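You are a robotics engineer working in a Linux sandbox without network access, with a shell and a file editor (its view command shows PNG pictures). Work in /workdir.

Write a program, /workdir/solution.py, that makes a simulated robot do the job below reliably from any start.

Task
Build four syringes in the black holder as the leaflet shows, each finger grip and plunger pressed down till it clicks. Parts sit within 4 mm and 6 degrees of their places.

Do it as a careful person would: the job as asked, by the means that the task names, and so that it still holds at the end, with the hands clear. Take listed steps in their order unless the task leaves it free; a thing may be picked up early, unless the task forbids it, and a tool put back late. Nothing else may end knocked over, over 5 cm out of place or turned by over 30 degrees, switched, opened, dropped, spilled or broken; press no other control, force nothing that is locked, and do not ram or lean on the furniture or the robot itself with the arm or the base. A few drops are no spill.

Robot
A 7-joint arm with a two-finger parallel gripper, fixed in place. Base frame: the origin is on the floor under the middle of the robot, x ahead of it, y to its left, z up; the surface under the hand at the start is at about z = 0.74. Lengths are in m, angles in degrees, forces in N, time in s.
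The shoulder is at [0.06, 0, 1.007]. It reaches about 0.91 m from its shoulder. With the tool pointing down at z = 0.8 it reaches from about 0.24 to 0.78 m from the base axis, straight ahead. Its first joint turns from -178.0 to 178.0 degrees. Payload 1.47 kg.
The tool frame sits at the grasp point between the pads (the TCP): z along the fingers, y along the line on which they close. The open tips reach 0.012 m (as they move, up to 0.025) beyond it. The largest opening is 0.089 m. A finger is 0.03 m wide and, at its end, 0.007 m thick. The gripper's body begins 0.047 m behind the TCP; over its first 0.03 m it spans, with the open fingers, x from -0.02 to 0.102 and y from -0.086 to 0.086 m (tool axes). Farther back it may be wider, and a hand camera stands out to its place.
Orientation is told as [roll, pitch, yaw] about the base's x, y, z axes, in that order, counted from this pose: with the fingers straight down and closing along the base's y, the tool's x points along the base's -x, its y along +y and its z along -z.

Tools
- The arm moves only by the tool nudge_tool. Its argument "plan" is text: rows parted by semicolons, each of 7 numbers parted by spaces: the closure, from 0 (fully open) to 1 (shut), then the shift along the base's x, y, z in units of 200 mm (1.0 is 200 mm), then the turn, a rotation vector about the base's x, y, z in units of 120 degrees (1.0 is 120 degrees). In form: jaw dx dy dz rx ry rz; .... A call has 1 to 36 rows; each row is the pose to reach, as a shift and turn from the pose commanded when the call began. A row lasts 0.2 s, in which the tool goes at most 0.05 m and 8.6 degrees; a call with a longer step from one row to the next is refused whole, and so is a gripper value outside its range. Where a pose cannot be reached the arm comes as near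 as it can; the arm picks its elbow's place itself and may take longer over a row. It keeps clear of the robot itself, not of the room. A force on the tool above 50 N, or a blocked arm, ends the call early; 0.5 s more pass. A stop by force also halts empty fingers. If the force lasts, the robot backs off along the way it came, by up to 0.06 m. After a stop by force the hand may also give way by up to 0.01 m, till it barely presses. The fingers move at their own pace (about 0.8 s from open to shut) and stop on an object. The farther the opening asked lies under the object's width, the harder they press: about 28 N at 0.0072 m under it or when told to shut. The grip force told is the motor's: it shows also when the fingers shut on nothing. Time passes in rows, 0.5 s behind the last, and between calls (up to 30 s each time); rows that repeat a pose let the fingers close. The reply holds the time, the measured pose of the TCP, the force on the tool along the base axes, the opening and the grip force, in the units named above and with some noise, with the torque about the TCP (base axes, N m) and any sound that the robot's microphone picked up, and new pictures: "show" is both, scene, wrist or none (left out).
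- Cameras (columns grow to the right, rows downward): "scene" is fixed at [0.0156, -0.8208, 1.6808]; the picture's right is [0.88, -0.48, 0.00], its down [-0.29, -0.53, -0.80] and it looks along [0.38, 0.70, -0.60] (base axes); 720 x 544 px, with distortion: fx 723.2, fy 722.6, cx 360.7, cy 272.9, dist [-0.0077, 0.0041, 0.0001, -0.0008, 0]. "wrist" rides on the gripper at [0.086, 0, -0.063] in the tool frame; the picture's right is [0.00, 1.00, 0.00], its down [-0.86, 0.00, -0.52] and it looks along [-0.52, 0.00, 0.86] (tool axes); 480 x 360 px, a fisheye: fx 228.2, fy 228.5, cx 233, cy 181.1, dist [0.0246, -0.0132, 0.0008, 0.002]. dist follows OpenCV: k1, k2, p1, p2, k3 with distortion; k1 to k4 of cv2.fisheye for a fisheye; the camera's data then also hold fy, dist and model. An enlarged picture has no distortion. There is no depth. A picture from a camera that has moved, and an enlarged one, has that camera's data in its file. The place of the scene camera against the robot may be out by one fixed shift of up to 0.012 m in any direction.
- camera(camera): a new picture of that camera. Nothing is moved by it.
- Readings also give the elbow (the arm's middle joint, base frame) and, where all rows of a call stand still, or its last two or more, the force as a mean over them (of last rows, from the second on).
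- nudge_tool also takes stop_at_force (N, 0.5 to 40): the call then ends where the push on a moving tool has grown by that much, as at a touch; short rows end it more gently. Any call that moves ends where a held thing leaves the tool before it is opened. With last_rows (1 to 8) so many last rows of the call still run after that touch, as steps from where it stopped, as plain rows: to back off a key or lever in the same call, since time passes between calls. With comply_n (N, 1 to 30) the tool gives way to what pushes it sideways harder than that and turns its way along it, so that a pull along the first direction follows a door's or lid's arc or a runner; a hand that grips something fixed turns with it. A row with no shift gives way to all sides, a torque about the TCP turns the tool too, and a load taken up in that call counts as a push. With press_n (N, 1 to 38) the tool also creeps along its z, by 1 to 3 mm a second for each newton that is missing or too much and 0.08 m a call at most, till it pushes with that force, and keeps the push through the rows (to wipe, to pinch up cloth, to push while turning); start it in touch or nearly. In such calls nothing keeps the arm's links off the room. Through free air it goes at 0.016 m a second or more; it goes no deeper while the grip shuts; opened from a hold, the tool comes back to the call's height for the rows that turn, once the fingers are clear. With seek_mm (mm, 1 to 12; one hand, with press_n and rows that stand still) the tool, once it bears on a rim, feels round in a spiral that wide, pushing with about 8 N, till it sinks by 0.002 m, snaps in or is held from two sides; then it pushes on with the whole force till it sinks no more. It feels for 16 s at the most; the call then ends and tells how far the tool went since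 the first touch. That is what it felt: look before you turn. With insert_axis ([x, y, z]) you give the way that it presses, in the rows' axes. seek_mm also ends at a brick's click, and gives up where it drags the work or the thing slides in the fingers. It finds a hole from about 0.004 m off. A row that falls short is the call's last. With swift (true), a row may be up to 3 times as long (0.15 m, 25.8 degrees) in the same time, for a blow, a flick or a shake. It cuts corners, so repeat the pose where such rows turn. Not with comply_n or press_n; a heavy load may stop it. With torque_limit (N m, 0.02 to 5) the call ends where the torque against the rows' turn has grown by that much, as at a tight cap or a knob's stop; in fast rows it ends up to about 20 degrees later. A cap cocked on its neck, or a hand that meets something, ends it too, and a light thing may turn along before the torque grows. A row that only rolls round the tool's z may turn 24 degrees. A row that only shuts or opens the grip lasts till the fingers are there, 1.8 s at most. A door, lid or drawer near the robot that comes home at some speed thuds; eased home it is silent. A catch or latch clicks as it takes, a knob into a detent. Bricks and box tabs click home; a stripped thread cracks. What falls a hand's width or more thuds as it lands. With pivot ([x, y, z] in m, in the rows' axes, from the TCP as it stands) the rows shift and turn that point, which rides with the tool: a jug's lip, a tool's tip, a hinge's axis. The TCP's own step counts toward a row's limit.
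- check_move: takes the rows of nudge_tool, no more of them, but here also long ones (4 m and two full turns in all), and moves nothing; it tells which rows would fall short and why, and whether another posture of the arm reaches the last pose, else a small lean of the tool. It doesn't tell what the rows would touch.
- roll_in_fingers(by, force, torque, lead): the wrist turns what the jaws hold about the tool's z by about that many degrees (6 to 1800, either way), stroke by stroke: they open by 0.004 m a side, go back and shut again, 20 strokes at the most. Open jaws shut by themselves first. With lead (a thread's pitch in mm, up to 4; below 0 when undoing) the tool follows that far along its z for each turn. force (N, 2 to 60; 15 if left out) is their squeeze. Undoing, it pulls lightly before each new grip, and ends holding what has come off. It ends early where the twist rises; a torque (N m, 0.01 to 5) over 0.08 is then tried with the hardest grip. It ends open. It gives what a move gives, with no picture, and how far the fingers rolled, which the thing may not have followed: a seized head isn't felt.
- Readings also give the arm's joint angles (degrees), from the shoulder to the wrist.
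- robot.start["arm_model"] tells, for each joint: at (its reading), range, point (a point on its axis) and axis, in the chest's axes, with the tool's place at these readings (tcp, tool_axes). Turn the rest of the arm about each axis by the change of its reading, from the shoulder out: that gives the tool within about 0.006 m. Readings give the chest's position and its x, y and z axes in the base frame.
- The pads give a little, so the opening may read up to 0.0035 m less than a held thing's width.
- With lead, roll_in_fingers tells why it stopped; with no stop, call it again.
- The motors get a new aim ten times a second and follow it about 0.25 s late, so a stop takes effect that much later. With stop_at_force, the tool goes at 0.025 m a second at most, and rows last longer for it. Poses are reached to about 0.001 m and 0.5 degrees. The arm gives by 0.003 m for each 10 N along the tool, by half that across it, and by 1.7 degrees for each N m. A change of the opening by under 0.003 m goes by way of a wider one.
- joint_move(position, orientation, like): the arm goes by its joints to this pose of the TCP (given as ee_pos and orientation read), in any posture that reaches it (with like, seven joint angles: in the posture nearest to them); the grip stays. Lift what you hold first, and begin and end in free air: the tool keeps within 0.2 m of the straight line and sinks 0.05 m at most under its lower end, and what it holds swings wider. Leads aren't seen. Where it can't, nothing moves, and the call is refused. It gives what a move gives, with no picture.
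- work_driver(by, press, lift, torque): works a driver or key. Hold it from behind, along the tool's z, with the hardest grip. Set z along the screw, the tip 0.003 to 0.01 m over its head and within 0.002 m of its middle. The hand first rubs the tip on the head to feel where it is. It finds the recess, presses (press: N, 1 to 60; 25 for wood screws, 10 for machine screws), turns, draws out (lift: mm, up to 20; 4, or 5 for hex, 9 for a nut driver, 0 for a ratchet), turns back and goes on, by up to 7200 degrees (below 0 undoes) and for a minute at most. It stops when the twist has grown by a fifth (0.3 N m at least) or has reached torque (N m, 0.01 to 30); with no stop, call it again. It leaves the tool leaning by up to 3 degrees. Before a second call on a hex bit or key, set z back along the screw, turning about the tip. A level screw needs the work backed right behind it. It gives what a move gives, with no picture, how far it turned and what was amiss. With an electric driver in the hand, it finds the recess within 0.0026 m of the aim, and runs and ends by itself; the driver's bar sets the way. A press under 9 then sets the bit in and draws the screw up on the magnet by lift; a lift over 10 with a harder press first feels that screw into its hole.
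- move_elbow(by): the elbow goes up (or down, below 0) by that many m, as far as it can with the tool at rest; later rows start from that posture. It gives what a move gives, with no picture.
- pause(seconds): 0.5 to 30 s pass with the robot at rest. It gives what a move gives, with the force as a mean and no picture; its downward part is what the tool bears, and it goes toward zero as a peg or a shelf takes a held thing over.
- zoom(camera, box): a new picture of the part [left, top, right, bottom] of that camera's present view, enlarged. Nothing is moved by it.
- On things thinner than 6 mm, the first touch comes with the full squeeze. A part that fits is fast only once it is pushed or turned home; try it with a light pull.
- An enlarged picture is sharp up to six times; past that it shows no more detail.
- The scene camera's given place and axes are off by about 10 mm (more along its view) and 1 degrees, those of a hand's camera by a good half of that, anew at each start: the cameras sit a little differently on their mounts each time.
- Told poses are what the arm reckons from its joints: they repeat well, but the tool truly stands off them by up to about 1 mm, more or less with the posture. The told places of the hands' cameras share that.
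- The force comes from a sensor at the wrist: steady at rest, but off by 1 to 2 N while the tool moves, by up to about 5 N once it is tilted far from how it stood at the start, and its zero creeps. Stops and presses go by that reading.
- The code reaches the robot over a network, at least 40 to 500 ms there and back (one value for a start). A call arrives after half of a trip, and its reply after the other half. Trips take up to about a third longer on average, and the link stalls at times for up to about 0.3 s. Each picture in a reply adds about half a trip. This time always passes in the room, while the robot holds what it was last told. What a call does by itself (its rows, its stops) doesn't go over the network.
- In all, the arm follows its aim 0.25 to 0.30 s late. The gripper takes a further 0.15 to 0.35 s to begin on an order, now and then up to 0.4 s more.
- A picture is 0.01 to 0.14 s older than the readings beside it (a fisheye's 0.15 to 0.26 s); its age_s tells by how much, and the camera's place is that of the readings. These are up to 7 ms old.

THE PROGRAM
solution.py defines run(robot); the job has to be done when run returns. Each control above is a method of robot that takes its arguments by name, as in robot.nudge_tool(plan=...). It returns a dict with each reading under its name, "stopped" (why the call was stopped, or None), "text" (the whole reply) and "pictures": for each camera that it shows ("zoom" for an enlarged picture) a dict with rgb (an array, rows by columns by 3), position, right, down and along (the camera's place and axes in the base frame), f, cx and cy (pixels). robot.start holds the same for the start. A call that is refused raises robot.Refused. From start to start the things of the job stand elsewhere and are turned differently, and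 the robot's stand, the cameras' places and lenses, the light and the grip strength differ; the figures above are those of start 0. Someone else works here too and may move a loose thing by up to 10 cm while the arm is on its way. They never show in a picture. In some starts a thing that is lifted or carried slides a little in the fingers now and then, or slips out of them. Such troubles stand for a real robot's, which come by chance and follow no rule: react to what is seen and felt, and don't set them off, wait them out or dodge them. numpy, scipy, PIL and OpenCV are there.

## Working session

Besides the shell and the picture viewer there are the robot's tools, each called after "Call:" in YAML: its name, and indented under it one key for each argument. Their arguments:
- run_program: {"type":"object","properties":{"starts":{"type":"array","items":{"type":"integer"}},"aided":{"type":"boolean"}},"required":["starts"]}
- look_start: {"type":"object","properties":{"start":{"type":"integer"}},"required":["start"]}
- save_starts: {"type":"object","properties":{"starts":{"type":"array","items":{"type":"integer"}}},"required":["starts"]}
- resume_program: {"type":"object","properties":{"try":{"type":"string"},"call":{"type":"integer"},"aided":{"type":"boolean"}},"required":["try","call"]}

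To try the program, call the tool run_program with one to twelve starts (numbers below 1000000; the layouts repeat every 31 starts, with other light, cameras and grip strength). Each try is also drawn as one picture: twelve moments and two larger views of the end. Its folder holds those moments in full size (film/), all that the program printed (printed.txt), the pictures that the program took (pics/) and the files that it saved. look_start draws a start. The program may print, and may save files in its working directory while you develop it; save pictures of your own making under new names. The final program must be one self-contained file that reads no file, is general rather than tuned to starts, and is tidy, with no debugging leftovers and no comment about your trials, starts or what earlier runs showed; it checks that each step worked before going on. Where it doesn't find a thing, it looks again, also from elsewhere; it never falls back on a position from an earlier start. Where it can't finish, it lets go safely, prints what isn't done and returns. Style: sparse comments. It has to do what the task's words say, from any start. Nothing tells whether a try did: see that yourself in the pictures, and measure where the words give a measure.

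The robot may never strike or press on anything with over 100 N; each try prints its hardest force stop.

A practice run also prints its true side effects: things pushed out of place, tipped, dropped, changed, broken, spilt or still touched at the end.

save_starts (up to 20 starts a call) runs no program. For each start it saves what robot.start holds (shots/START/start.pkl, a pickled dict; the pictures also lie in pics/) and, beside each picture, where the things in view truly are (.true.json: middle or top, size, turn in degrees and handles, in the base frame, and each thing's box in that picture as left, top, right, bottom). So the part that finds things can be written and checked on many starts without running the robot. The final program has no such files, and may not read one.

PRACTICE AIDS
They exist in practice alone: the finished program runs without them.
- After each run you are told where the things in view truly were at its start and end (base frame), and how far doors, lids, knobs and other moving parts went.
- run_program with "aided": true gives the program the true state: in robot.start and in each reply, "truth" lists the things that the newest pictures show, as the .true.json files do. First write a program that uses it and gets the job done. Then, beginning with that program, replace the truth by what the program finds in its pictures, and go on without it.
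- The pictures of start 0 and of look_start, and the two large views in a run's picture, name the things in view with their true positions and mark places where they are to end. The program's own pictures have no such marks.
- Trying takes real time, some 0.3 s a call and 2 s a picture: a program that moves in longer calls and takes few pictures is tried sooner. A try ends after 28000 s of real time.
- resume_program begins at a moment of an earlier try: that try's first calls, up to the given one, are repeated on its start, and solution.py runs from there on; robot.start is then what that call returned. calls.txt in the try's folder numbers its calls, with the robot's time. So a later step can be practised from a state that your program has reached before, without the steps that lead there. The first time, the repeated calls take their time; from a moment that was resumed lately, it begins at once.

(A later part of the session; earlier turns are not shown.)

```bash
cd /workdir && cat src/d_arm.py src/e_move.py
```

```text
# ---------------------------------------------------------------- the arm

def upright(yaw, tilt=0.0):
    """Tool axes: fingers down, the camera looking towards `yaw`; tilt raises the camera's side."""
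    return turn(yaw * Z) @ turn(tilt * Y) @ DOWN


def lean_and_yaw(axes):
    lean = axes_along(-axes[..., 2])
    return turn_of(lean), heading((np.swapaxes(lean, -1, -2) @ axes @ DOWN)[..., 0])


class Kinematics:
    def __init__(self, start):
        model, chest = start["arm_model"], frame(start["chest position"], np.transpose(start["chest axes"]))
        self.rest, self.limits = np.radians(model["at"]), np.radians(model["range"])
        self.points, self.axes = apply(chest, model["point"]), unit(model["axis"]) @ chest[:3, :3].T
        self.tool = chest @ frame(model["tcp"], Rotation.from_matrix(np.transpose(model["tool_axes"])).as_matrix())
        self.shoulder = self.points[1]
        self.wrist = apply(np.linalg.inv(self.tool), self.points[6])
        self.span = np.linalg.norm(np.diff(self.points[[1, 3, 5]], axis=0), axis=1).sum() + 0.07

    def forward(self, joints):
        chain = [frame()]
        for link in frame(self.points, turn(self.axes * (joints - self.rest)[:, None])) @ frame(-self.points):
            chain.append(chain[-1] @ link)
        before = np.array(chain[:-1])
        axes = (before[:, :3, :3] @ self.axes[..., None])[..., 0]
        points = (before[:, :3, :3] @ self.points[..., None])[..., 0] + before[:, :3, 3]
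        return chain[-1] @ self.tool, points, axes

    def bearing(self, pose):
        return heading(pose[..., :3, 3] - self.shoulder)

    def roll(self, pose):
        """About what the last joint reads at this pose, up to whole turns."""
        return wrap(self.bearing(pose) - lean_and_yaw(pose[..., :3, :3])[1] - np.pi)

    def stretch(self, pose):
        """How far the arm is stretched at a pose; 1 is straight."""
        return np.linalg.norm(apply(pose, self.wrist - 0.097 * Z) - self.shoulder, axis=-1) / self.span

    def solve(self, pose):
        """Joint angles for a pose with the elbow up, or None."""
        if self.stretch(pose) > 0.995:
            return None
        joints = np.array([self.bearing(pose), 0.3, 0, 1.5, 0, 1.2, np.clip(self.roll(pose), -2.8, 2.8)])
        low, high = self.limits[:, 0] + 0.12, self.limits[:, 1] - 0.12
        low[3] = 0.45
        for _ in range(40):
            tool, points, axes = self.forward(joints)
            error = np.append(pose[:3, 3] - tool[:3, 3], 0.3 * turn_of(pose[:3, :3] @ tool[:3, :3].T))
            if np.abs(error).max() < 5e-4:
                return joints
            slopes = np.vstack([np.cross(axes, tool[:3, 3] - points).T, 0.3 * axes.T])
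            for _ in range(2):
                step = slopes.T @ np.linalg.solve(slopes @ slopes.T + 1e-4 * np.eye(6), error)
                slopes = slopes * ~(((joints <= low) & (step < 0)) | ((joints >= high) & (step > 0)))
            joints = np.clip(joints + step * min(1, 0.4 / np.abs(step).max(initial=1e-9)), low, high)
        return None

    def eased(self, joints, places):
        """Tool poses at the places, turned so that the arm keeps its posture and comes off its limits."""
        poses, (low, high) = [], self.limits.T
        for place in places:
            tool, points, axes = self.forward(joints)
            slopes = np.cross(axes, tool[:3, 3] - points).T
            ease = np.clip(np.clip(joints, low + 0.6, high - 0.6) - joints, -0.06, 0.06)
            joints = joints + ease + np.linalg.pinv(slopes) @ (place - tool[:3, 3] - slopes @ ease)
            poses.append(frame(place, self.forward(joints)[0][:3, :3]))
        return poses

    def easy(self, pose):
        """Whether a pose is reached in the plain posture, with the wrist well off its limits."""
        joints = self.solve(pose)
        return joints is not None and abs(joints[2]) < 0.5 and joints[5] > 0 and abs(joints[6]) < 2.68


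class Arm:
    def __init__(self, robot):
        self.robot, self.kinematics = robot, Kinematics(robot.start)
        self.reading, self.lens = robot.start, robot.start["pictures"]["wrist"]
        self.aim, self.opening = self.pose, min(robot.start["width"], MAX_OPEN)
        self.mount = np.zeros(7)
        self.lens_pose = np.linalg.inv(self.pose) @ frame(self.lens["position"], self.view(self.lens).told_axes)
        self.clicks = 0

    @property
    def pose(self):
        turned = Rotation.from_euler("xyz", self.reading["orientation"], degrees=True).as_matrix()
        return frame(self.reading["ee_pos"], turned @ DOWN)

    @property
    def joints(self):
        return np.radians(self.reading["joint angles"])

    @property
    def width(self):
        return self.reading["width"]

    def note(self, reply):
        self.reading = reply
        self.clicks += "snap" in str(reply.get("heard"))

    def plan(self, poses):
        rows = np.column_stack([np.full(len(poses), np.clip(1 - self.opening / MAX_OPEN, 0, 1)),
                                (poses[:, :3, 3] - self.aim[:3, 3]) / 0.2,
                                np.degrees(turn_of(poses[:, :3, :3] @ self.aim[:3, :3].T)) / 120])
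        return ";".join(" ".join(f"{value:.5f}" for value in row) for row in rows)

    def follow(self, corners, step=0.04, **options):
        """Moves through the poses; gives the reason if it was stopped on the way."""
        poses = between([self.aim, *corners, corners[-1]], step)[1:]
        while len(poses):
            swing = np.linalg.norm(turn_of(poses[:36, :3, :3] @ self.aim[:3, :3].T), axis=1)
            count = np.argmax(np.append(swing > 2.9, True))
            rows, poses = poses[:count], poses[count:]
            self.note(self.robot.nudge_tool(plan=self.plan(rows), **options))
            short = any(np.linalg.norm(twist_between(self.pose, rows[-1]).reshape(2, 3), axis=1) > (0.004, 0.06))
            if self.reading["stopped"] or (short and np.linalg.norm(self.reading["wrist_force"]) < 3):
                self.aim = self.pose
                return self.reading["stopped"] or "fell short"
            self.aim = rows[-1]
        return None

    def go(self, corners, **options):
        stopped = self.follow(corners, **options)
        if stopped:
            raise Trouble(stopped)

    def seek(self):
        """Presses down lightly and feels round till what is held sinks in."""
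        rows = self.plan(np.array([self.aim] * 3))
        self.note(self.robot.nudge_tool(plan=rows, press_n=8, seek_mm=3, insert_axis=[0, 0, -1]))
        self.aim = self.pose

    def set_opening(self, width):
        if abs(width - self.opening) > 1e-4:
            self.opening = width
            self.note(self.robot.nudge_tool(plan=self.plan(np.array([self.aim] * 3))))

    def rest(self):
        self.note(self.robot.pause(seconds=0.5))
        self.aim = twisted(self.aim, 0.4 * twist_between(self.aim, self.pose), 0 * Z)

    def swing_to(self, pose, joints):
        angles = Rotation.from_matrix(pose[:3, :3] @ DOWN).as_euler("xyz", degrees=True)
        try:
            self.note(self.robot.joint_move(position=pose[:3, 3].tolist(), orientation=angles.tolist(),
                                            like=np.degrees(joints).tolist()))
        except self.robot.Refused:
            return False
        arrived = not self.reading["stopped"] and np.linalg.norm(self.pose[:3, 3] - pose[:3, 3]) < 0.004
        self.aim = pose if arrived else self.pose
        return arrived

    def view(self, picture):
        return View(picture, self.mount, self.pose, self.width)

    def picture(self):
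        return self.view(self.robot.camera(camera="wrist")["pictures"]["wrist"])

    def blank(self):
        """The present view without taking a picture, to aim an enlarged one."""
        pose = self.pose @ self.lens_pose
        return self.view(dict(self.lens, position=pose[:3, 3], right=pose[:3, 0], down=pose[:3, 1], along=pose[:3, 2]))

    def enlarge(self, middle, half):
        size = np.array(self.lens["rgb"].shape[1::-1])
        half = min(half, size[1] / 2)
        middle = np.clip(middle, half, size - half)
        box = np.round([*(middle - half), *(middle + half)]).astype(int).tolist()
        return self.view(self.robot.zoom(camera="wrist", box=box)["pictures"]["zoom"])

    def close_up(self, points, border=0.008):
        view = self.blank()
        pixels = view.project(points)
        extra = border * view.focal[0] / np.linalg.norm(points.mean(0) - view.eye)
        return self.enlarge((pixels.min(0) + pixels.max(0)) / 2, max(40, np.ptp(pixels, axis=0).max() / 2 + extra))

    def panorama(self, points, tile=120):
        """The plain picture, and a sharp one of the part of it that holds the points."""
        whole = self.picture()
        pixels = whole.project(points)
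        pixels = pixels[whole.sees(pixels)]
        if not len(pixels):
            return whole, whole
        low, span = pixels.min(0), np.ptp(pixels, axis=0) + 1
        counts = np.ceil(span / tile)
        low = low - (counts * tile - span) / 2
        cells, shares = np.unique((pixels - low) // tile, axis=0, return_counts=True)
        cells = cells[shares >= min(shares.max(), 0.02 * len(pixels))]
        return whole, stitched(whole, [self.enlarge(low + (cell + 0.5) * tile, tile / 2 + 1) for cell in cells], 4)


# ---------------------------------------------------------------- getting about

def viewpoint(target, azimuth, slant, height, tilt=0.0):
    """The tool pose from which the camera sees a target `height` below it, `slant` off the vertical."""
    axes = upright(azimuth, tilt)
    eye = target + height * (Z - np.tan(slant) * turn(azimuth * Z) @ X)
    return frame(eye - axes @ LENS, axes)


def between(corners, spacing):
    """Poses along straight moves from corner to corner."""
    poses = [corners[0]]
    for start, goal in zip(corners, corners[1:]):
        twist = twist_between(start, goal)
        count = int(max(np.linalg.norm(twist[:3]) / spacing, np.linalg.norm(twist[3:]) / 0.14)) + 1
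        poses += [twisted(start, twist * (i + 1) / count, 0 * Z) for i in range(count)]
    return np.array(poses)


class Mover(Arm):
    """Moves the hand up out of the parts, across above them and down again."""

    def __init__(self, robot):
        super().__init__(robot)
        self.table = TABLE
        self.solids = []
        self.load = np.zeros((0, 3))

    def body(self):
        return np.vstack([hand_points(self.width), self.load])

    def raised(self, pose, body, extra=0.0):
        return shifted(pose, max(0, self.table + CEILING + extra - apply(pose, body)[:, 2].min()) * Z)

    def drawn_in(self, pose, pull):
        out = (pose[:3, 3] - self.kinematics.shoulder) * (1, 1, 0)
        return shifted(pose, -unit(out) * np.clip(np.linalg.norm(out) - 0.33, 0, pull))

    def space(self, poses, body):
        return room(self.solids, apply(poses, body)).min(-1)

    def possible(self, pose, body):
        return self.space(pose, body) > 0 and self.kinematics.solve(pose) is not None

    def options(self, tools, costs, body):
        """Indices of the tool poses that are free and within reach, the most comfortable first."""
        lean, roll = angle_between(tools[:, :3, 2], -Z), np.abs(self.kinematics.roll(tools))
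        lowest, stretch = (tools[:, 2, :3] @ body.T).min(1) + tools[:, 2, 3], self.kinematics.stretch(tools)
        kept = np.flatnonzero((lean < MAX_LEAN) & (roll < 2.85) & (lowest > self.table + 0.0012) & (stretch < 0.995))
        if not len(kept):
            return
        space = np.concatenate([self.space(tools[some], body) for some in np.array_split(kept, len(kept) // 60 + 1)])
        costs = costs + lean ** 2 + 2 * np.maximum(roll - 2.3, 0) + 30 * np.maximum(stretch - 0.95, 0)
        costs = costs[kept] + 1.5 * np.maximum(1 - space / 0.02, 0)
        for i in kept[space > 0][np.argsort(costs[space > 0])][:120]:
            if self.kinematics.solve(tools[i]) is not None:
                yield i

    def way_up(self, pose, body):
        """Corners that lead from a pose to above the parts, or None."""
        top, least = self.raised(pose, body), min(0.004, self.space(pose, body)) - 0.001
        for lift, pull in itertools.product((0.03, 0.005), (0, 0.02, 0.04, 0.07, 0.11)):
            corners = [pose, shifted(pose, min(lift, top[2, 3] - pose[2, 3]) * Z), self.drawn_in(top, pull)]
            if (self.kinematics.stretch(corners[-1]) < max(0.975, self.kinematics.stretch(pose) + 0.001)
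                    and self.space(between(corners, 0.015), body).min() > least
                    and all(self.kinematics.solve(corner) is not None for corner in corners[1:])):
                return corners
        return None

    def draw_out(self):
        """Slides the load out sideways if it reaches in under something."""
        shifts = np.vstack([circle(length, 0, 12) for length in (0.015, 0.03, 0.045)])
        ways = shifted(self.aim, np.linspace(0, 1, 6)[:, None, None] * shifts)
        load, hand = self.space(ways, self.load), self.space(ways, hand_points(self.width))
        free = (load.min(0) > load[0] - 0.001) & (load[-1] > 0.002) & (hand.min(0) > 0)
        if load[0, 0] < -0.002 and free.any():
            costs = 1.2 * np.linalg.norm(shifts, axis=1) - load[-1]
            self.go([ways[-1, free][costs[free].argmin()]], step=0.005, stop_at_force=8)

    def crossing(self, ends, rolls, body):
        """Poses between two ends that keep the last joint off its limit."""
        shoulder, states = self.kinematics.shoulder, []
        for pose, near in zip(ends, rolls):
            states.append([np.linalg.norm((pose[:3, 3] - shoulder)[:2]), self.kinematics.bearing(pose), pose[2, 3],
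                           near + wrap(self.kinematics.roll(pose) - near), *lean_and_yaw(pose[:3, :3])[0]])
        change = np.abs(np.diff(states, axis=0)[0])
        count = int(max(np.linalg.norm(change[:3] * (1, 0.7, 1)) / 0.04, (change[1] + change[3:].sum()) / 0.13)) + 2
        return [self.raised(frame((shoulder[0] + r * np.cos(bearing), shoulder[1] + r * np.sin(bearing), z),
                                  turn(lean) @ upright(bearing - roll - np.pi)), body)
                for r, bearing, z, roll, *lean in np.linspace(*states, count)]

    def cross(self, goal):
        """Rises and goes over to a pose above the parts; tells whether the arm got there."""
        body = self.body()
        up = self.way_up(self.aim, body) or [self.aim, self.raised(self.aim, body)]
        rolls = self.joints[6], self.kinematics.solve(goal)[6]
        for pull, extra in ((0, 0), (0.04, 0.02), (0.1, 0.04), (0.2, 0.08), (0.3, 0.14)):
            across = self.crossing([self.drawn_in(self.raised(end, body, extra), pull) for end in (up[-1], goal)],
                                   rolls, body)
            if all(self.possible(pose, body) for pose in across[1:-1:2]):
                break
        stopped = self.follow(up[1:] + across + [goal])
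        if stopped and "short" not in stopped:
            raise Trouble(stopped)
        return not stopped

    def work_free(self, goal):
        """Gets the hand from a joint's limit up to a place, however it has to turn."""
        body, start = self.body(), self.aim[:3, 3]
        least = min(0.004, self.space(self.aim, body)) - 0.001
        for share in (0, 0.3, 1):
            corners = [frame(start), frame(start + (goal - start) * (share, share, 1)), frame(goal)]
            poses = self.kinematics.eased(self.joints, between(corners, 0.02)[1:, :3, 3])
            if self.space(np.array(poses), body).min() > least:
                self.follow(poses, stop_at_force=15)
                return

    def unwind(self):
        """Brings the arm to its plain posture, high above the table."""
        bearing = self.kinematics.bearing(self.pose)
        home = frame(self.kinematics.shoulder * (1, 1, 0) + 0.42 * turn(bearing * Z) @ X + (self.table + 0.33) * Z,
                     upright(bearing - np.clip(self.joints[6], -2.2, 2.2) - np.pi))
        if not self.cross(home):
            self.work_free(home[:3, 3])
        if self.pose[2, 3] > self.table + 0.28:
            self.swing_to(home, self.kinematics.solve(home))

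    def travel(self, goal):
        down = self.way_up(goal, self.body())
        if down is None:
            raise Trouble("there is no free way")
        if not self.cross(down[-1]) or np.abs(self.joints[[0, 2, 4]]).max() > 2.0:
            self.unwind()
            if not self.cross(down[-1]):
                raise Trouble("the arm fell short")
        if np.abs(down[-1] - goal).max() > 1e-4:
            self.go(down[-2::-1], step=0.02)
        self.rest()
```

```bash
cd /workdir && grep -l "blocked" runs/*/printed.txt; grep -h "blocked" runs/*/printed.txt | cut -c1-260 | head -30; cat devtail.py; awk '{d=$2-p; p=$2; print $0, d}' runs/046_start328/calls.txt | grep -n "joint_move"
```

```text
runs/046_start328/printed.txt
Setback: stopped in row 4: the arm was blocked (arm near the robot's body); the commanded pose is now the measured one.


# ---- dev logging
import pickle as _pickle, time as _time, resource as _resource, traceback as _tb
_S = dict(n=0, v=0, truth=[], clock=0, q=[])
_calls = open('calls.log', 'w', buffering=1); _views = open('views.pkl', 'wb')
def _note(*a): print('## [%d t=%.0f]' % (_S['n'], _S['clock']), *a, file=_calls)
_print = print
def print(*a, **k):
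    if k: return _print(*a, **k)
    _print('[%d t=%.0f]' % (_S['n'], _S['clock']), *a); _note(*a)
class _Rec:
    def __init__(s, robot): s._r = robot; s.start = robot.start; s.Refused = robot.Refused
    def __getattr__(s, name):
        def call(**kw):
            _S['n'] += 1
            try: r = getattr(s._r, name)(**kw)
            except s.Refused as e:
                print('REFUSED', name, e); raise
            if 'truth' in r: _S['truth'] = r['truth']
            _S['clock'] = r.get('clock', _S['clock'])
            print(_S['n'], name, kw['plan'].count(';') + 1 if 'plan' in kw else '', {k: v for k, v in kw.items() if k != 'plan'},
                  *[r.get(k) for k in ('clock', 'ee_pos', 'orientation', 'wrist_force', 'width', 'joint angles', 'heard', 'stopped')], file=_calls)
            st = r.get('stopped') or ''
            if (st and 'as much as was asked' not in st and 'it sank' not in st) or r.get('heard') not in (None, 'snap'): print(name, st[:120], '| heard', r.get('heard'))
            for line in r.get('text', '').splitlines():
                if 'out of reach' in line: print(name, line[45:170], r.get('joint angles'))
            return r
        return call
_view = Arm.view
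def _v(self, picture):
    view = _view(self, picture); view.index = -1
    if picture.get('rgb') is not self.lens['rgb'] or picture is self.lens:
        view.index = _S['v']; _S['v'] += 1
        _pickle.dump(dict(call=_S['n'], picture=picture, tool=view.tool, width=view.width, mount=self.mount.copy(), truth=_S['truth']), _views); _views.flush()
    return view
Arm.view = _v
_NAMES = {'barrel': 'glass barrel', 'finger grip': 'finger grip', 'plunger': 'plunger'}
def _err(name, pose):
    mid = apply(pose, {'barrel': 0.0535, 'finger grip': 0.005, 'plunger': 0.055}[name] * Z)
    out = '%s tilt %.1f' % (mid.round(4), np.degrees(angle_between(pose[:3, 2], Z)))
    T = [t for t in _S['truth'] if t['name'] == _NAMES[name]]
    if T:
        t = min(T, key=lambda t: np.linalg.norm(t['centre'] - mid)); out += ' err %s ttilt %s' % (((mid - t['centre']) * 1000).round(), t['tilt'])
    return out
def _wrap(owner, name, text, out=_note):
    f = owner[name] if isinstance(owner, dict) else getattr(owner, name)
    static = not isinstance(owner, dict) and isinstance(owner.__dict__.get(name), staticmethod)
    def g(*a, **k):
        r = f(*a, **k); t = text(r, *a, **k)
        if t: out(t)
        return r
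    if isinstance(owner, dict): owner[name] = g
    else: setattr(owner, name, staticmethod(g) if static else g)
for _k in KINDS: _wrap(_k, 'refined', lambda r, *a: _S['q'].append(r[1]))
def _fit(r, self, views, table=None, guesses=()):
    _pickle.dump(dict(fit=self.name, views=[getattr(v, 'index', -1) for v in views], pose=self.pose, ok=r, table=table), _views)
    q, _S['q'] = _S['q'], []
    return '  fit %s v%s %s q=%.2f/%.2f %s' % (self.name, [getattr(v, 'index', -1) for v in views], 'ok' if r else 'NO', q[0], max(q), _err(self.name, self.pose))
for _k in KINDS: _wrap(_k, 'fit', _fit)
_wrap(globals(), 'seated_barrel', lambda r, view, p: '  seated v%s q=%.2f %s' % (view.index, r[1], _err('barrel', r[0])))
def _hold(h): return 'swing %.1f roll %.1f at %s w %.0f/%.0f' % (np.degrees(np.arctan2(-h.pose[0, 2], -h.pose[2, 2])), np.degrees(h.pose[1, 2]), (h.pose[:3, 3] * 1000).round(1), h.width * 1000, h.gape * 1000)
_wrap(Builder, 'calibrate', lambda r, s: (_pickle.dump(dict(holder=s.holder, mount=s.arm.mount.copy()), _views), 'holder %s %.1f mount %s' % (s.holder[:3, 3].round(4), np.degrees(heading(s.holder[:3, 0])), (s.arm.mount * 1000).round(1)))[1])
_wrap(Builder, 'note_parts', lambda r, s, kind, *a: 'noted %s: %s' % (kind.name, ' '.join(str(p.middle.round(3)) + '*' * p.sure for p in s.loose_of(kind))))
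_wrap(Builder, 'grasp', lambda r, s, p, h: 'PICKED %s %s width %.4f q %s' % (p.name, _hold(h), s.arm.width, np.degrees(s.arm.joints).round()))
_wrap(Builder, 'measure', lambda r, s, *a: '  in hand %s' % _hold(s.hold))
_wrap(Builder, 'mouth', lambda r, s, *a: '  mouth %s' % (r * 1000).round(1))
_wrap(Builder, 'push_home', lambda r, s, g, o: '  pushed %s height %.1f clicks %d' % (r, 1000 * s.height_over(g), s.arm.clicks))
_wrap(Builder, 'confirm', lambda r, s, y: 'CONFIRM %s %.3f sure %s clicked %s %s' % (s.built[y][-1].name, y, s.built[y][-1].sure, s.built[y][-1].clicked,
      'astray %.1f mm %.1f deg' % (s.astray(y)[0] * 1000, np.degrees(s.astray(y)[1])) if len(s.built[y]) > 1 else ''))
_wrap(Builder, 'set_aside', lambda r, s: 'ASIDE ' + s.loose[-1].name, print)
_wrap(Builder, 'correct', lambda r, s, y, p: 'CORRECTED %s astray %.1f mm %.1f deg' % (p.name, s.astray(y)[0] * 1000, np.degrees(s.astray(y)[1])), print)
_wrap(Builder, 'look_around', lambda r, s, p: 'looked around for ' + p.name, print)
_wrap(Builder, 'survey', lambda r, s, k: 'surveyed again' if s.surveys > 1 else '', print)
_wrap(Arm, 'seek', lambda r, s: 'seek %s' % s.reading.get('heard'), print)
_wrap(Mover, 'unwind', lambda r, s: 'unwound %s' % np.degrees(s.joints).round())
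_wrap(Mover, 'work_free', lambda r, s, g: 'worked free %s %s' % (s.pose[:3, 3].round(3), np.degrees(s.joints).round()), print)
_run = run
def run(robot):
    rec = _Rec(robot); t = _time.time()
    try: _run(rec)
    except Exception: print('CRASH', _tb.format_exc()[-1500:])
    print('real', round(_time.time() - t), 'cpu', round(_time.process_time()), 'pics', _S['v'], 'MB', _resource.getrusage(0).ru_maxrss // 1000)
32:32 72.9 s joint_move 3.3
396:396 739.1 s joint_move 1.6
```

```bash
cd /workdir && cat src/f_parts.py src/h_plan.py
```

```text
# ---------------------------------------------------------------- the parts

Hold = collections.namedtuple("Hold", "pose width gape")


def pinches(width, levels, swings, pads, spins):
    """Poses of a part in the tool's frame, and their costs.

    The pads touch it at a level of its axis, which is swung about their line of closing;
    `pads` lists where on them they do so, as side, depth and cost.
    """
    poses, costs = [], []
    for level, swing, (side, depth, cost) in itertools.product(levels, np.radians(swings), pads):
        pinch = frame((side, 0, finger_reach(width) - depth), turn(swing * Y) @ DOWN) @ frame(-level * Z)
        poses.append(pinch @ frame(axes=turn(np.outer(spins, Z))))
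        costs.append(np.full(len(spins), cost + swing ** 2 + 20 * abs(level - levels[0])))
    return width, np.concatenate(poses), np.concatenate(costs)


class Part:
    """A part and where it was last seen.

    Each kind tells how it is found, measured and held, how high it sits in the holder (`seat`),
    how far above that it is just clear (`entry`), how far below that it is caught (`play`) and
    how far above that it is measured (`rise`). A fit under `faint` is none; over `plain` it is the best.
    Held within `swing` of the tool's axis it can be seated; else it is put down, `spot` from the shoulder
    and from at most `fall` above the table.
    """
    faint, plain = 0.6, 0.9

    def __init__(self, pose):
        self.pose, self.failed = pose, []
        self.sure = self.clicked = False
        self.corrections = 0

    @property
    def middle(self):
        return apply(self.pose, self.pivot)

    @property
    def points(self):
        return apply(self.pose, self.hull)

    def gap(self, other):
        return np.linalg.norm(self.middle - other.middle)

    def near(self, places):
        return np.linalg.norm((places - self.middle)[:, :2], axis=1) < 0.035

    def seatable(self, hold):
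        return angle_between(hold.pose[:3, 2], -Z) < self.swing

    def fit(self, views, table=None, guesses=()):
        """Measures the part anew, from other guesses too if need be; tells whether it is there."""
        finds = [self.refined(views, self.pose, table)]
        if finds[0][1] < self.plain:
            finds += [self.refined(views, pose, table) for pose in (*guesses, *self.nearby(views, table))]
        pose, quality = max(finds, key=lambda find: find[1])
        if quality > self.faint:
            self.move_to(pose)
        return quality > self.faint

    def orient(self, views):
        """Settles which side is up, where the outline leaves that open."""

    def fit_seated(self, view, table, seat):
        """Measures the part on its way into a seat or in it; tells whether it is there."""
        before = self.pose
        if self.fit([view], table, [shifted(seat, z * Z) for z in np.arange(0, self.entry, 0.012)]):
            off = self.middle - apply(seat, self.pivot)
            if np.linalg.norm(off[:2]) < 0.012 and -0.006 < off[2] < self.entry + 0.006:
                return True
        self.pose = before
        return False


class Rod(Part):
    """A long part; it is pinched by the rim of its head, or by its body to be laid elsewhere."""
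    pivot, spins = MIDDLE, np.radians(np.arange(0, 360, 15))
    swing, spot, fall = MAX_LEAN, 0.38, 0

    def solids(self):
        return [Solid(self.pose, self.length / 2 * Z, (self.radius, self.length / 2), 0.004),
                Solid(self.pose, (self.length - 0.002) * Z, (self.head, 0.002), 0.004)]

    def holds(self):
        spins = self.spins - heading(self.pose[2, :2])
        pads = [(0, 0.013, 0)] + [(side * x, depth, cost) for side in (-1, 1)
                                  for x, depth, cost in ((0.005, 0.009, 0.4), (0.009, 0.006, 0.9))]
        yield pinches(2 * self.head, [self.length - 0.0015], (-90, -15, 0, 15, 30, 45, 60, 90), pads, spins)
        corners = [(side * x, depth, cost) for side in (-1, 1)
                   for x, depth, cost in ((0.009, 0.004, 0), (0.011, 0.0025, 2))]
        for swings, pads in (((75, 90), [(0, 0.007, 0)]), (range(45, 136, 15), corners)):
            width, poses, costs = pinches(2 * self.radius, (0.06, 0.045, 0.075, 0.033, 0.085),
                                          np.outer((-1, 1), swings).ravel(), pads, spins)
            x, y, z = apply(poses, circle(self.head, self.length, 24)).T
            on_head = ((np.abs(x) < 0.016) & (np.abs(y) > width / 2) & (z < finger_reach(width) + 0.002)).any(0)
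            yield width, poses[~on_head], costs[~on_head]

    def ups(self, hold):
        """Its own directions that can point up when it is put down from a hold, and their costs."""
        towards = unit(-hold.pose[2, :3] * (1, 1, 0) + 1e-6 * X)
        return (Z, 0), (unit(towards + (self.head - self.radius) / 0.085 * Z), 0)

    def move_to(self, pose):
        """Takes a new pose, but not its spin, which means nothing."""
        axes = self.pose[:3, :3]
        self.pose = frame(pose[:3, 3], axes @ axes_along(axes.T @ pose[:3, 2]))


class Barrel(Rod):
    name, length, radius, head, looks = "barrel", BARREL_LEN, BARREL_R, FLANGE_R, 2
    seat, entry, play, rise = PLATE, SOCKET_TOP - PLATE, 0.01, 0.04
    hull, signal = revolved(BARREL_PROFILE), "lines"
    faint, plain = 0.42, 0.7

    @staticmethod
    def find(views, sharp, table, wanted):
        finds = [find for view in sharp for find in find_barrels([view], table, wanted)]
        return distinct(finds, MIDDLE, 0.018, 0.15)

    def nearby(self, views, table):
        return [] if table is None else [pose for pose, _ in find_barrels(views, table, self.near, 40000, 10)]

    @staticmethod
    def refined(views, pose, table):
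        return settle_barrel(views, pose, table, 4)

    def fit_seated(self, view, table, seat):
        pose, score = seated_barrel(view, seat)
        if score > 0.3:
            self.move_to(pose)
        return score > 0.3


class Plunger(Rod):
    name, length, radius, head, looks = "plunger", PLUNGER_LEN, 0.008, DISC_R, 1
    seat, entry, play, rise = PLATE + PLUNGER_SEAT, BARREL_LEN + GRIP_H - GRIP_SINK - PLUNGER_SEAT, 0.008, 0.04
    hull, signal = PLUNGER_HULL, "blue"

    @staticmethod
    def find(views, sharp, table, wanted):
        return find_plungers(views, table, wanted)

    def nearby(self, views, table):
        poses = [self.pose]
        if self.stands(table):
            poses = [frame((*self.pose[:2, 3], table + level)) for level in (RACK_FLOOR, 0)]
        return [climb(plunger_score(views), pose, self.freedom(table) * 0.7, MIDDLE, 6, 100)[0] for pose in poses]

    def stands(self, table):
        return table is not None and self.pose[2, 2] > 0.98

    def freedom(self, table):
        rise, lean = (0.002, 0.005) if self.stands(table) else (0.006, 0.12)
        return np.array((0.006, 0.006, rise, lean, lean, 0.5))

    def refined(self, views, pose, table):
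        shape = PLUNGER_HEAD if self.stands(table) else PLUNGER_SHAPE
        return max((fit_outline(views, shape, pose @ frame(axes=turn(spin * Z)), self.freedom(table))
                    for spin in (0, 0.5, 1)), key=lambda fit: fit[1])


class Grip(Part):
    """One that lies upside down is stood on its edge, taken from the other side and laid flat."""
    name, pivot, spins = "finger grip", GRIP_MIDDLE, np.radians((90, 270))
    seat, entry, play, rise = PLATE + BARREL_LEN - GRIP_SINK, GRIP_SINK, 0.0025, 0.07
    swing, spot, fall = 0.58, 0.48, 0.012
    hull, signal = GRIP_HULL, "orange"
    over = frame(GRIP_H * Z, turn(np.pi * X))

    @property
    def looks(self):
        return 1 if abs(self.pose[2, 2]) > 0.95 else 2

    def solids(self):
        return [Solid(self.pose, self.pivot, (GRIP_R, GRIP_H / 2), 0.003),
                Solid(self.pose, self.pivot, (WING, 0.008, GRIP_H / 2), 0.003)]

    def holds(self):
        pads = [(0, 0.0034, 0)] + [(side * 0.008, depth, cost) for side in (-1, 1)
                                   for depth, cost in ((0.0014, 0.5), (0, 0.9))]
        corner = [(0.011, 0.001, 0)]
        if self.pose[2, 2] > 0.7:
            grasps = [((-28, -14, 0, 14, 28), pads)]
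        elif self.pose[2, 2] > -0.7:
            grasps = [((-60,), [(-0.008, 0.004, 0)]), ((34,), corner), ((-90, 90), [(0, 0.007, 0)])]
        else:
            grasps = [((-146,), corner), ((180,), pads)]
        for swings, pads in grasps:
            for width, spins in ((2 * GRIP_R, (0, 16, 32, 148, 164)), (2 * WING, (90,))):
                _, poses, costs = pinches(width, [GRIP_H / 2], swings, pads, np.radians([*spins, *np.add(spins, 180)]))
                yield width, poses, costs + 10 * (self.pose[2, 2] < -0.7) * np.abs(poses[:, 1, 0] * poses[:, 1, 1])

    def ups(self, hold):
        return (Z, 0), (X, 4), (-X, 4), (Y, 6), (-Y, 6), (-Z, 12)

    def move_to(self, pose):
        """Takes a new pose, but not which side is which: the outline does not tell."""
        self.pose = pose if pose[:3, 2] @ self.pose[:3, 2] > 0 else pose @ self.over

    def orient(self, views):
        """The top is plain; the underside shows the edge of the recess for the flange."""
        view = max(views, key=lambda view: abs(unit(view.eye - self.middle) @ self.pose[:3, 2]))
        facing = unit(view.eye - self.middle) @ self.pose[:3, 2]
        if abs(facing) > 0.2:
            pose = self.pose if facing > 0 else self.pose @ self.over
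            face = np.array([apply(pose, circle(radius, GRIP_H)) for radius in np.linspace(0.0135, 0.018, 8)])
            recessed = np.median(np.ptp(view.read("pale", view.project(face)), axis=0)) > 0.2
            self.pose = pose @ self.over if recessed else pose

    @staticmethod
    def find(views, sharp, table, wanted):
        return find_grips(views, table, wanted)

    def nearby(self, views, table):
        finds = [climb(grip_score(views), self.pose, (0.004, 0.004, 0.002, 0.05, 0.05, 0.4), self.pivot, 8, 100)]
        return [pose for pose, _ in finds + ([] if table is None else find_grips(views, table, self.near, 5))]

    @staticmethod
    def refined(views, pose, table):
        pose, share = fit_outline(views, GRIP_SHAPE, pose, np.array((0.006,) * 3 + (0.1, 0.1, 0.2)))
        middle = apply(pose, GRIP_MIDDLE)
        if table is not None and abs(pose[2, 2]) > 0.996 and middle[2] < table + GRIP_H / 2 + 0.003:
            level = axes_along(pose[:3, 2] * np.sign(pose[2, 2])).T @ pose[:3, :3]
            pose = frame((*middle[:2], table + GRIP_H / 2), level) @ frame(-GRIP_MIDDLE)
        return pose, share


KINDS = Barrel, Grip, Plunger


# ---------------------------------------------------------------- choosing holds and places

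class Planner(Bench):
    def open_sockets(self, kind):
        return [y for y, stack in self.built.items()
                if y in self.sockets and len(stack) == KINDS.index(kind) and (not stack or stack[-1].sure)]

    def can_leave(self, tool, hand, load):
        """Whether the empty hand can come and go along its axis, and the laden one rise."""
        arm, hover = self.arm, backed(tool, HOVER)
        return (arm.space(between([hover, tool], 0.012), hand).min() > 0 and arm.possible(hover, hand)
                and arm.way_up(hover, hand) and arm.way_up(tool, np.vstack([hand, load])))

    @staticmethod
    def perch(part, hold, seat):
        """The tool pose over a seat, moved aside if the held part would hide the seat from the camera."""
        tool = shifted(seat, (part.entry + part.rise) * Z) @ np.linalg.inv(hold.pose)
        aside = (apply(tool, LENS) - seat[:3, 3]) * (1, 1, 0)
        return shifted(tool, -unit(aside) * np.clip(0.08 - np.linalg.norm(aside), 0, 0.045))

    def plan_seat(self, part, hold):
        """The best (socket, pose) for a part that is held so, or None."""
        arm, kind, hand = self.arm, type(part), hand_points(hold.width, hold.width + 0.01)
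        laden = np.vstack([hand, apply(hold.pose, part.hull)])
        others = [other.middle[:2] for other in self.loose_of(kind) if other is not part]

        def crowding(socket):
            gaps = np.linalg.norm(np.reshape(others, (-1, 2)) - apply(self.holder, socket * Y)[:2], axis=1)
            return 12 * np.maximum(0.15 - gaps, 0).sum() + RNG.uniform(0, 0.1 + 0.5 * len(part.failed))

        for socket in sorted(self.open_sockets(kind), key=crowding):
            seats = np.array([self.seat_of(kind, socket, spin) for spin in kind.spins])
            tools = seats @ np.linalg.inv(hold.pose)
            costs = RNG.uniform(0, 0.1 + 0.5 * len(part.failed), len(tools))
            costs += 0.1 * np.abs(arm.kinematics.roll(tools)) + 0.4 * (tools[:, :3, 0] @ self.holder[:3, 1]) ** 4
            self.mind([part, *self.built[socket][-1:]])
            for i in itertools.islice(arm.options(tools, costs, hand), 6):
                if arm.possible(backed(tools[i], HOVER), hand) and arm.way_up(self.perch(part, hold, seats[i]), laden):
                    return socket, seats[i]
        return None

    def picks(self, part, ignore=(), more=()):
        """The holds by which a part can be taken from where it is, best first."""
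        for width, poses, costs in part.holds():
            hand, tools = hand_points(width, width + 0.01), part.pose @ np.linalg.inv(poses)
            for tool in part.failed:
                costs = costs + 3 * np.maximum(1 - np.linalg.norm(tools[:, :3, :3] - tool[:3, :3], axis=(1, 2)), 0)
            self.mind([part, *ignore], more)
            for i in itertools.islice(self.arm.options(tools, costs, hand), 40):
                self.mind([part, *ignore], more)
                if self.can_leave(tools[i], hand, apply(poses[i], part.hull)):
                    spare = np.clip(self.arm.space(tools[i], hand) - 0.003, 0, 0.005)
                    yield Hold(poses[i], width, width + 0.01 + 2 * spare)

    def plan_pick(self, part):
        """The best hold by which a part can be both taken and seated, or None."""
        holds = (hold for hold in self.picks(part) if part.seatable(hold))
        return next((hold for hold in itertools.islice(holds, 12) if self.plan_seat(part, hold)), None)

    def handy(self, part):
        """Whether a part can be taken, to be seated or laid flat, with the wrist well off its limit."""
        hold = next((hold for hold in self.picks(part) if angle_between(hold.pose[:3, 2], -Z) < MAX_LEAN), None)
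        if hold is not None and part.seatable(hold):
            hold = self.plan_pick(part)
        return hold is not None and abs(self.arm.kinematics.roll(part.pose @ np.linalg.inv(hold.pose))) < 2.2

    def any_pick(self, part, ignore=(), more=()):
        return next(self.picks(part, ignore, more), None)

    def cramped(self, part):
        """Whether barrels in all the sockets would leave too little room to take a part."""
        barrels = [Solid(self.holder, (0, y, 0.06), (FLANGE_R, 0.06), 0.008) for y in SOCKETS]
        return self.any_pick(part, self.loose_of(Barrel), barrels) is None

    def blockers(self, part):
        """The loose parts round a part, nearest first, if it could be taken without them."""
        others = sorted((other for other in self.loose if 0 < part.gap(other) < 0.16), key=part.gap)
        return others if others and self.any_pick(part, others) else []

    def choose(self, parts):
        """One of the parts, or else one that is in their way, with a hold for it; or None."""
        blockers = (other for part in parts for other in self.blockers(part))
        for plan, group in ((self.plan_pick, parts), (self.any_pick, parts), (self.any_pick, blockers)):
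            for part in group:
                hold = plan(part)
                if hold is not None:
                    return part, hold
        return None

    def free_places(self, part, hold):
        """Poses in which a held part can be let go on a clear stretch of the table, best first."""
        arm, hand = self.arm, hand_points(hold.width, hold.width + 0.01)
        self.mind()
        spots = apply(self.holder, grid(np.arange(-0.28, 0.13, 0.03), np.arange(-0.4, 0.5, 0.03), [0.01]))
        reach = np.linalg.norm((spots - arm.kinematics.shoulder)[:, :2], axis=1)
        clear = room(arm.solids, spots[:, None] + circle(0.06, 0, 8)).min(1)
        costs = 30 * np.maximum(0.08 - clear, 0) + 8 * np.abs(reach - part.spot)
        costs += np.linalg.norm(spots - part.middle, axis=1)
        poses, prices = [], []
        for up, cost in part.ups(hold):
            level = -(part.hull @ up).min()
            level += np.clip(0.005 - level - (apply(np.linalg.inv(hold.pose), hand) @ up).min(), 0, part.fall)
            for i, yaw in itertools.product(np.argsort(costs)[:12], np.radians(np.arange(0, 360, 30))):
                axes = turn(yaw * Z) @ axes_along(up).T
                poses.append(frame((*(spots[i] - axes @ part.pivot)[:2], arm.table + level), axes))
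                prices.append(costs[i] + cost + RNG.uniform())
        tools = np.array(poses) @ np.linalg.inv(hold.pose)
        for i in arm.options(shifted(tools, 0.002 * Z), np.array(prices), hand):
            self.mind()
            if arm.kinematics.easy(tools[i]) and self.can_leave(tools[i], hand, apply(hold.pose, part.hull)):
                yield poses[i]
```

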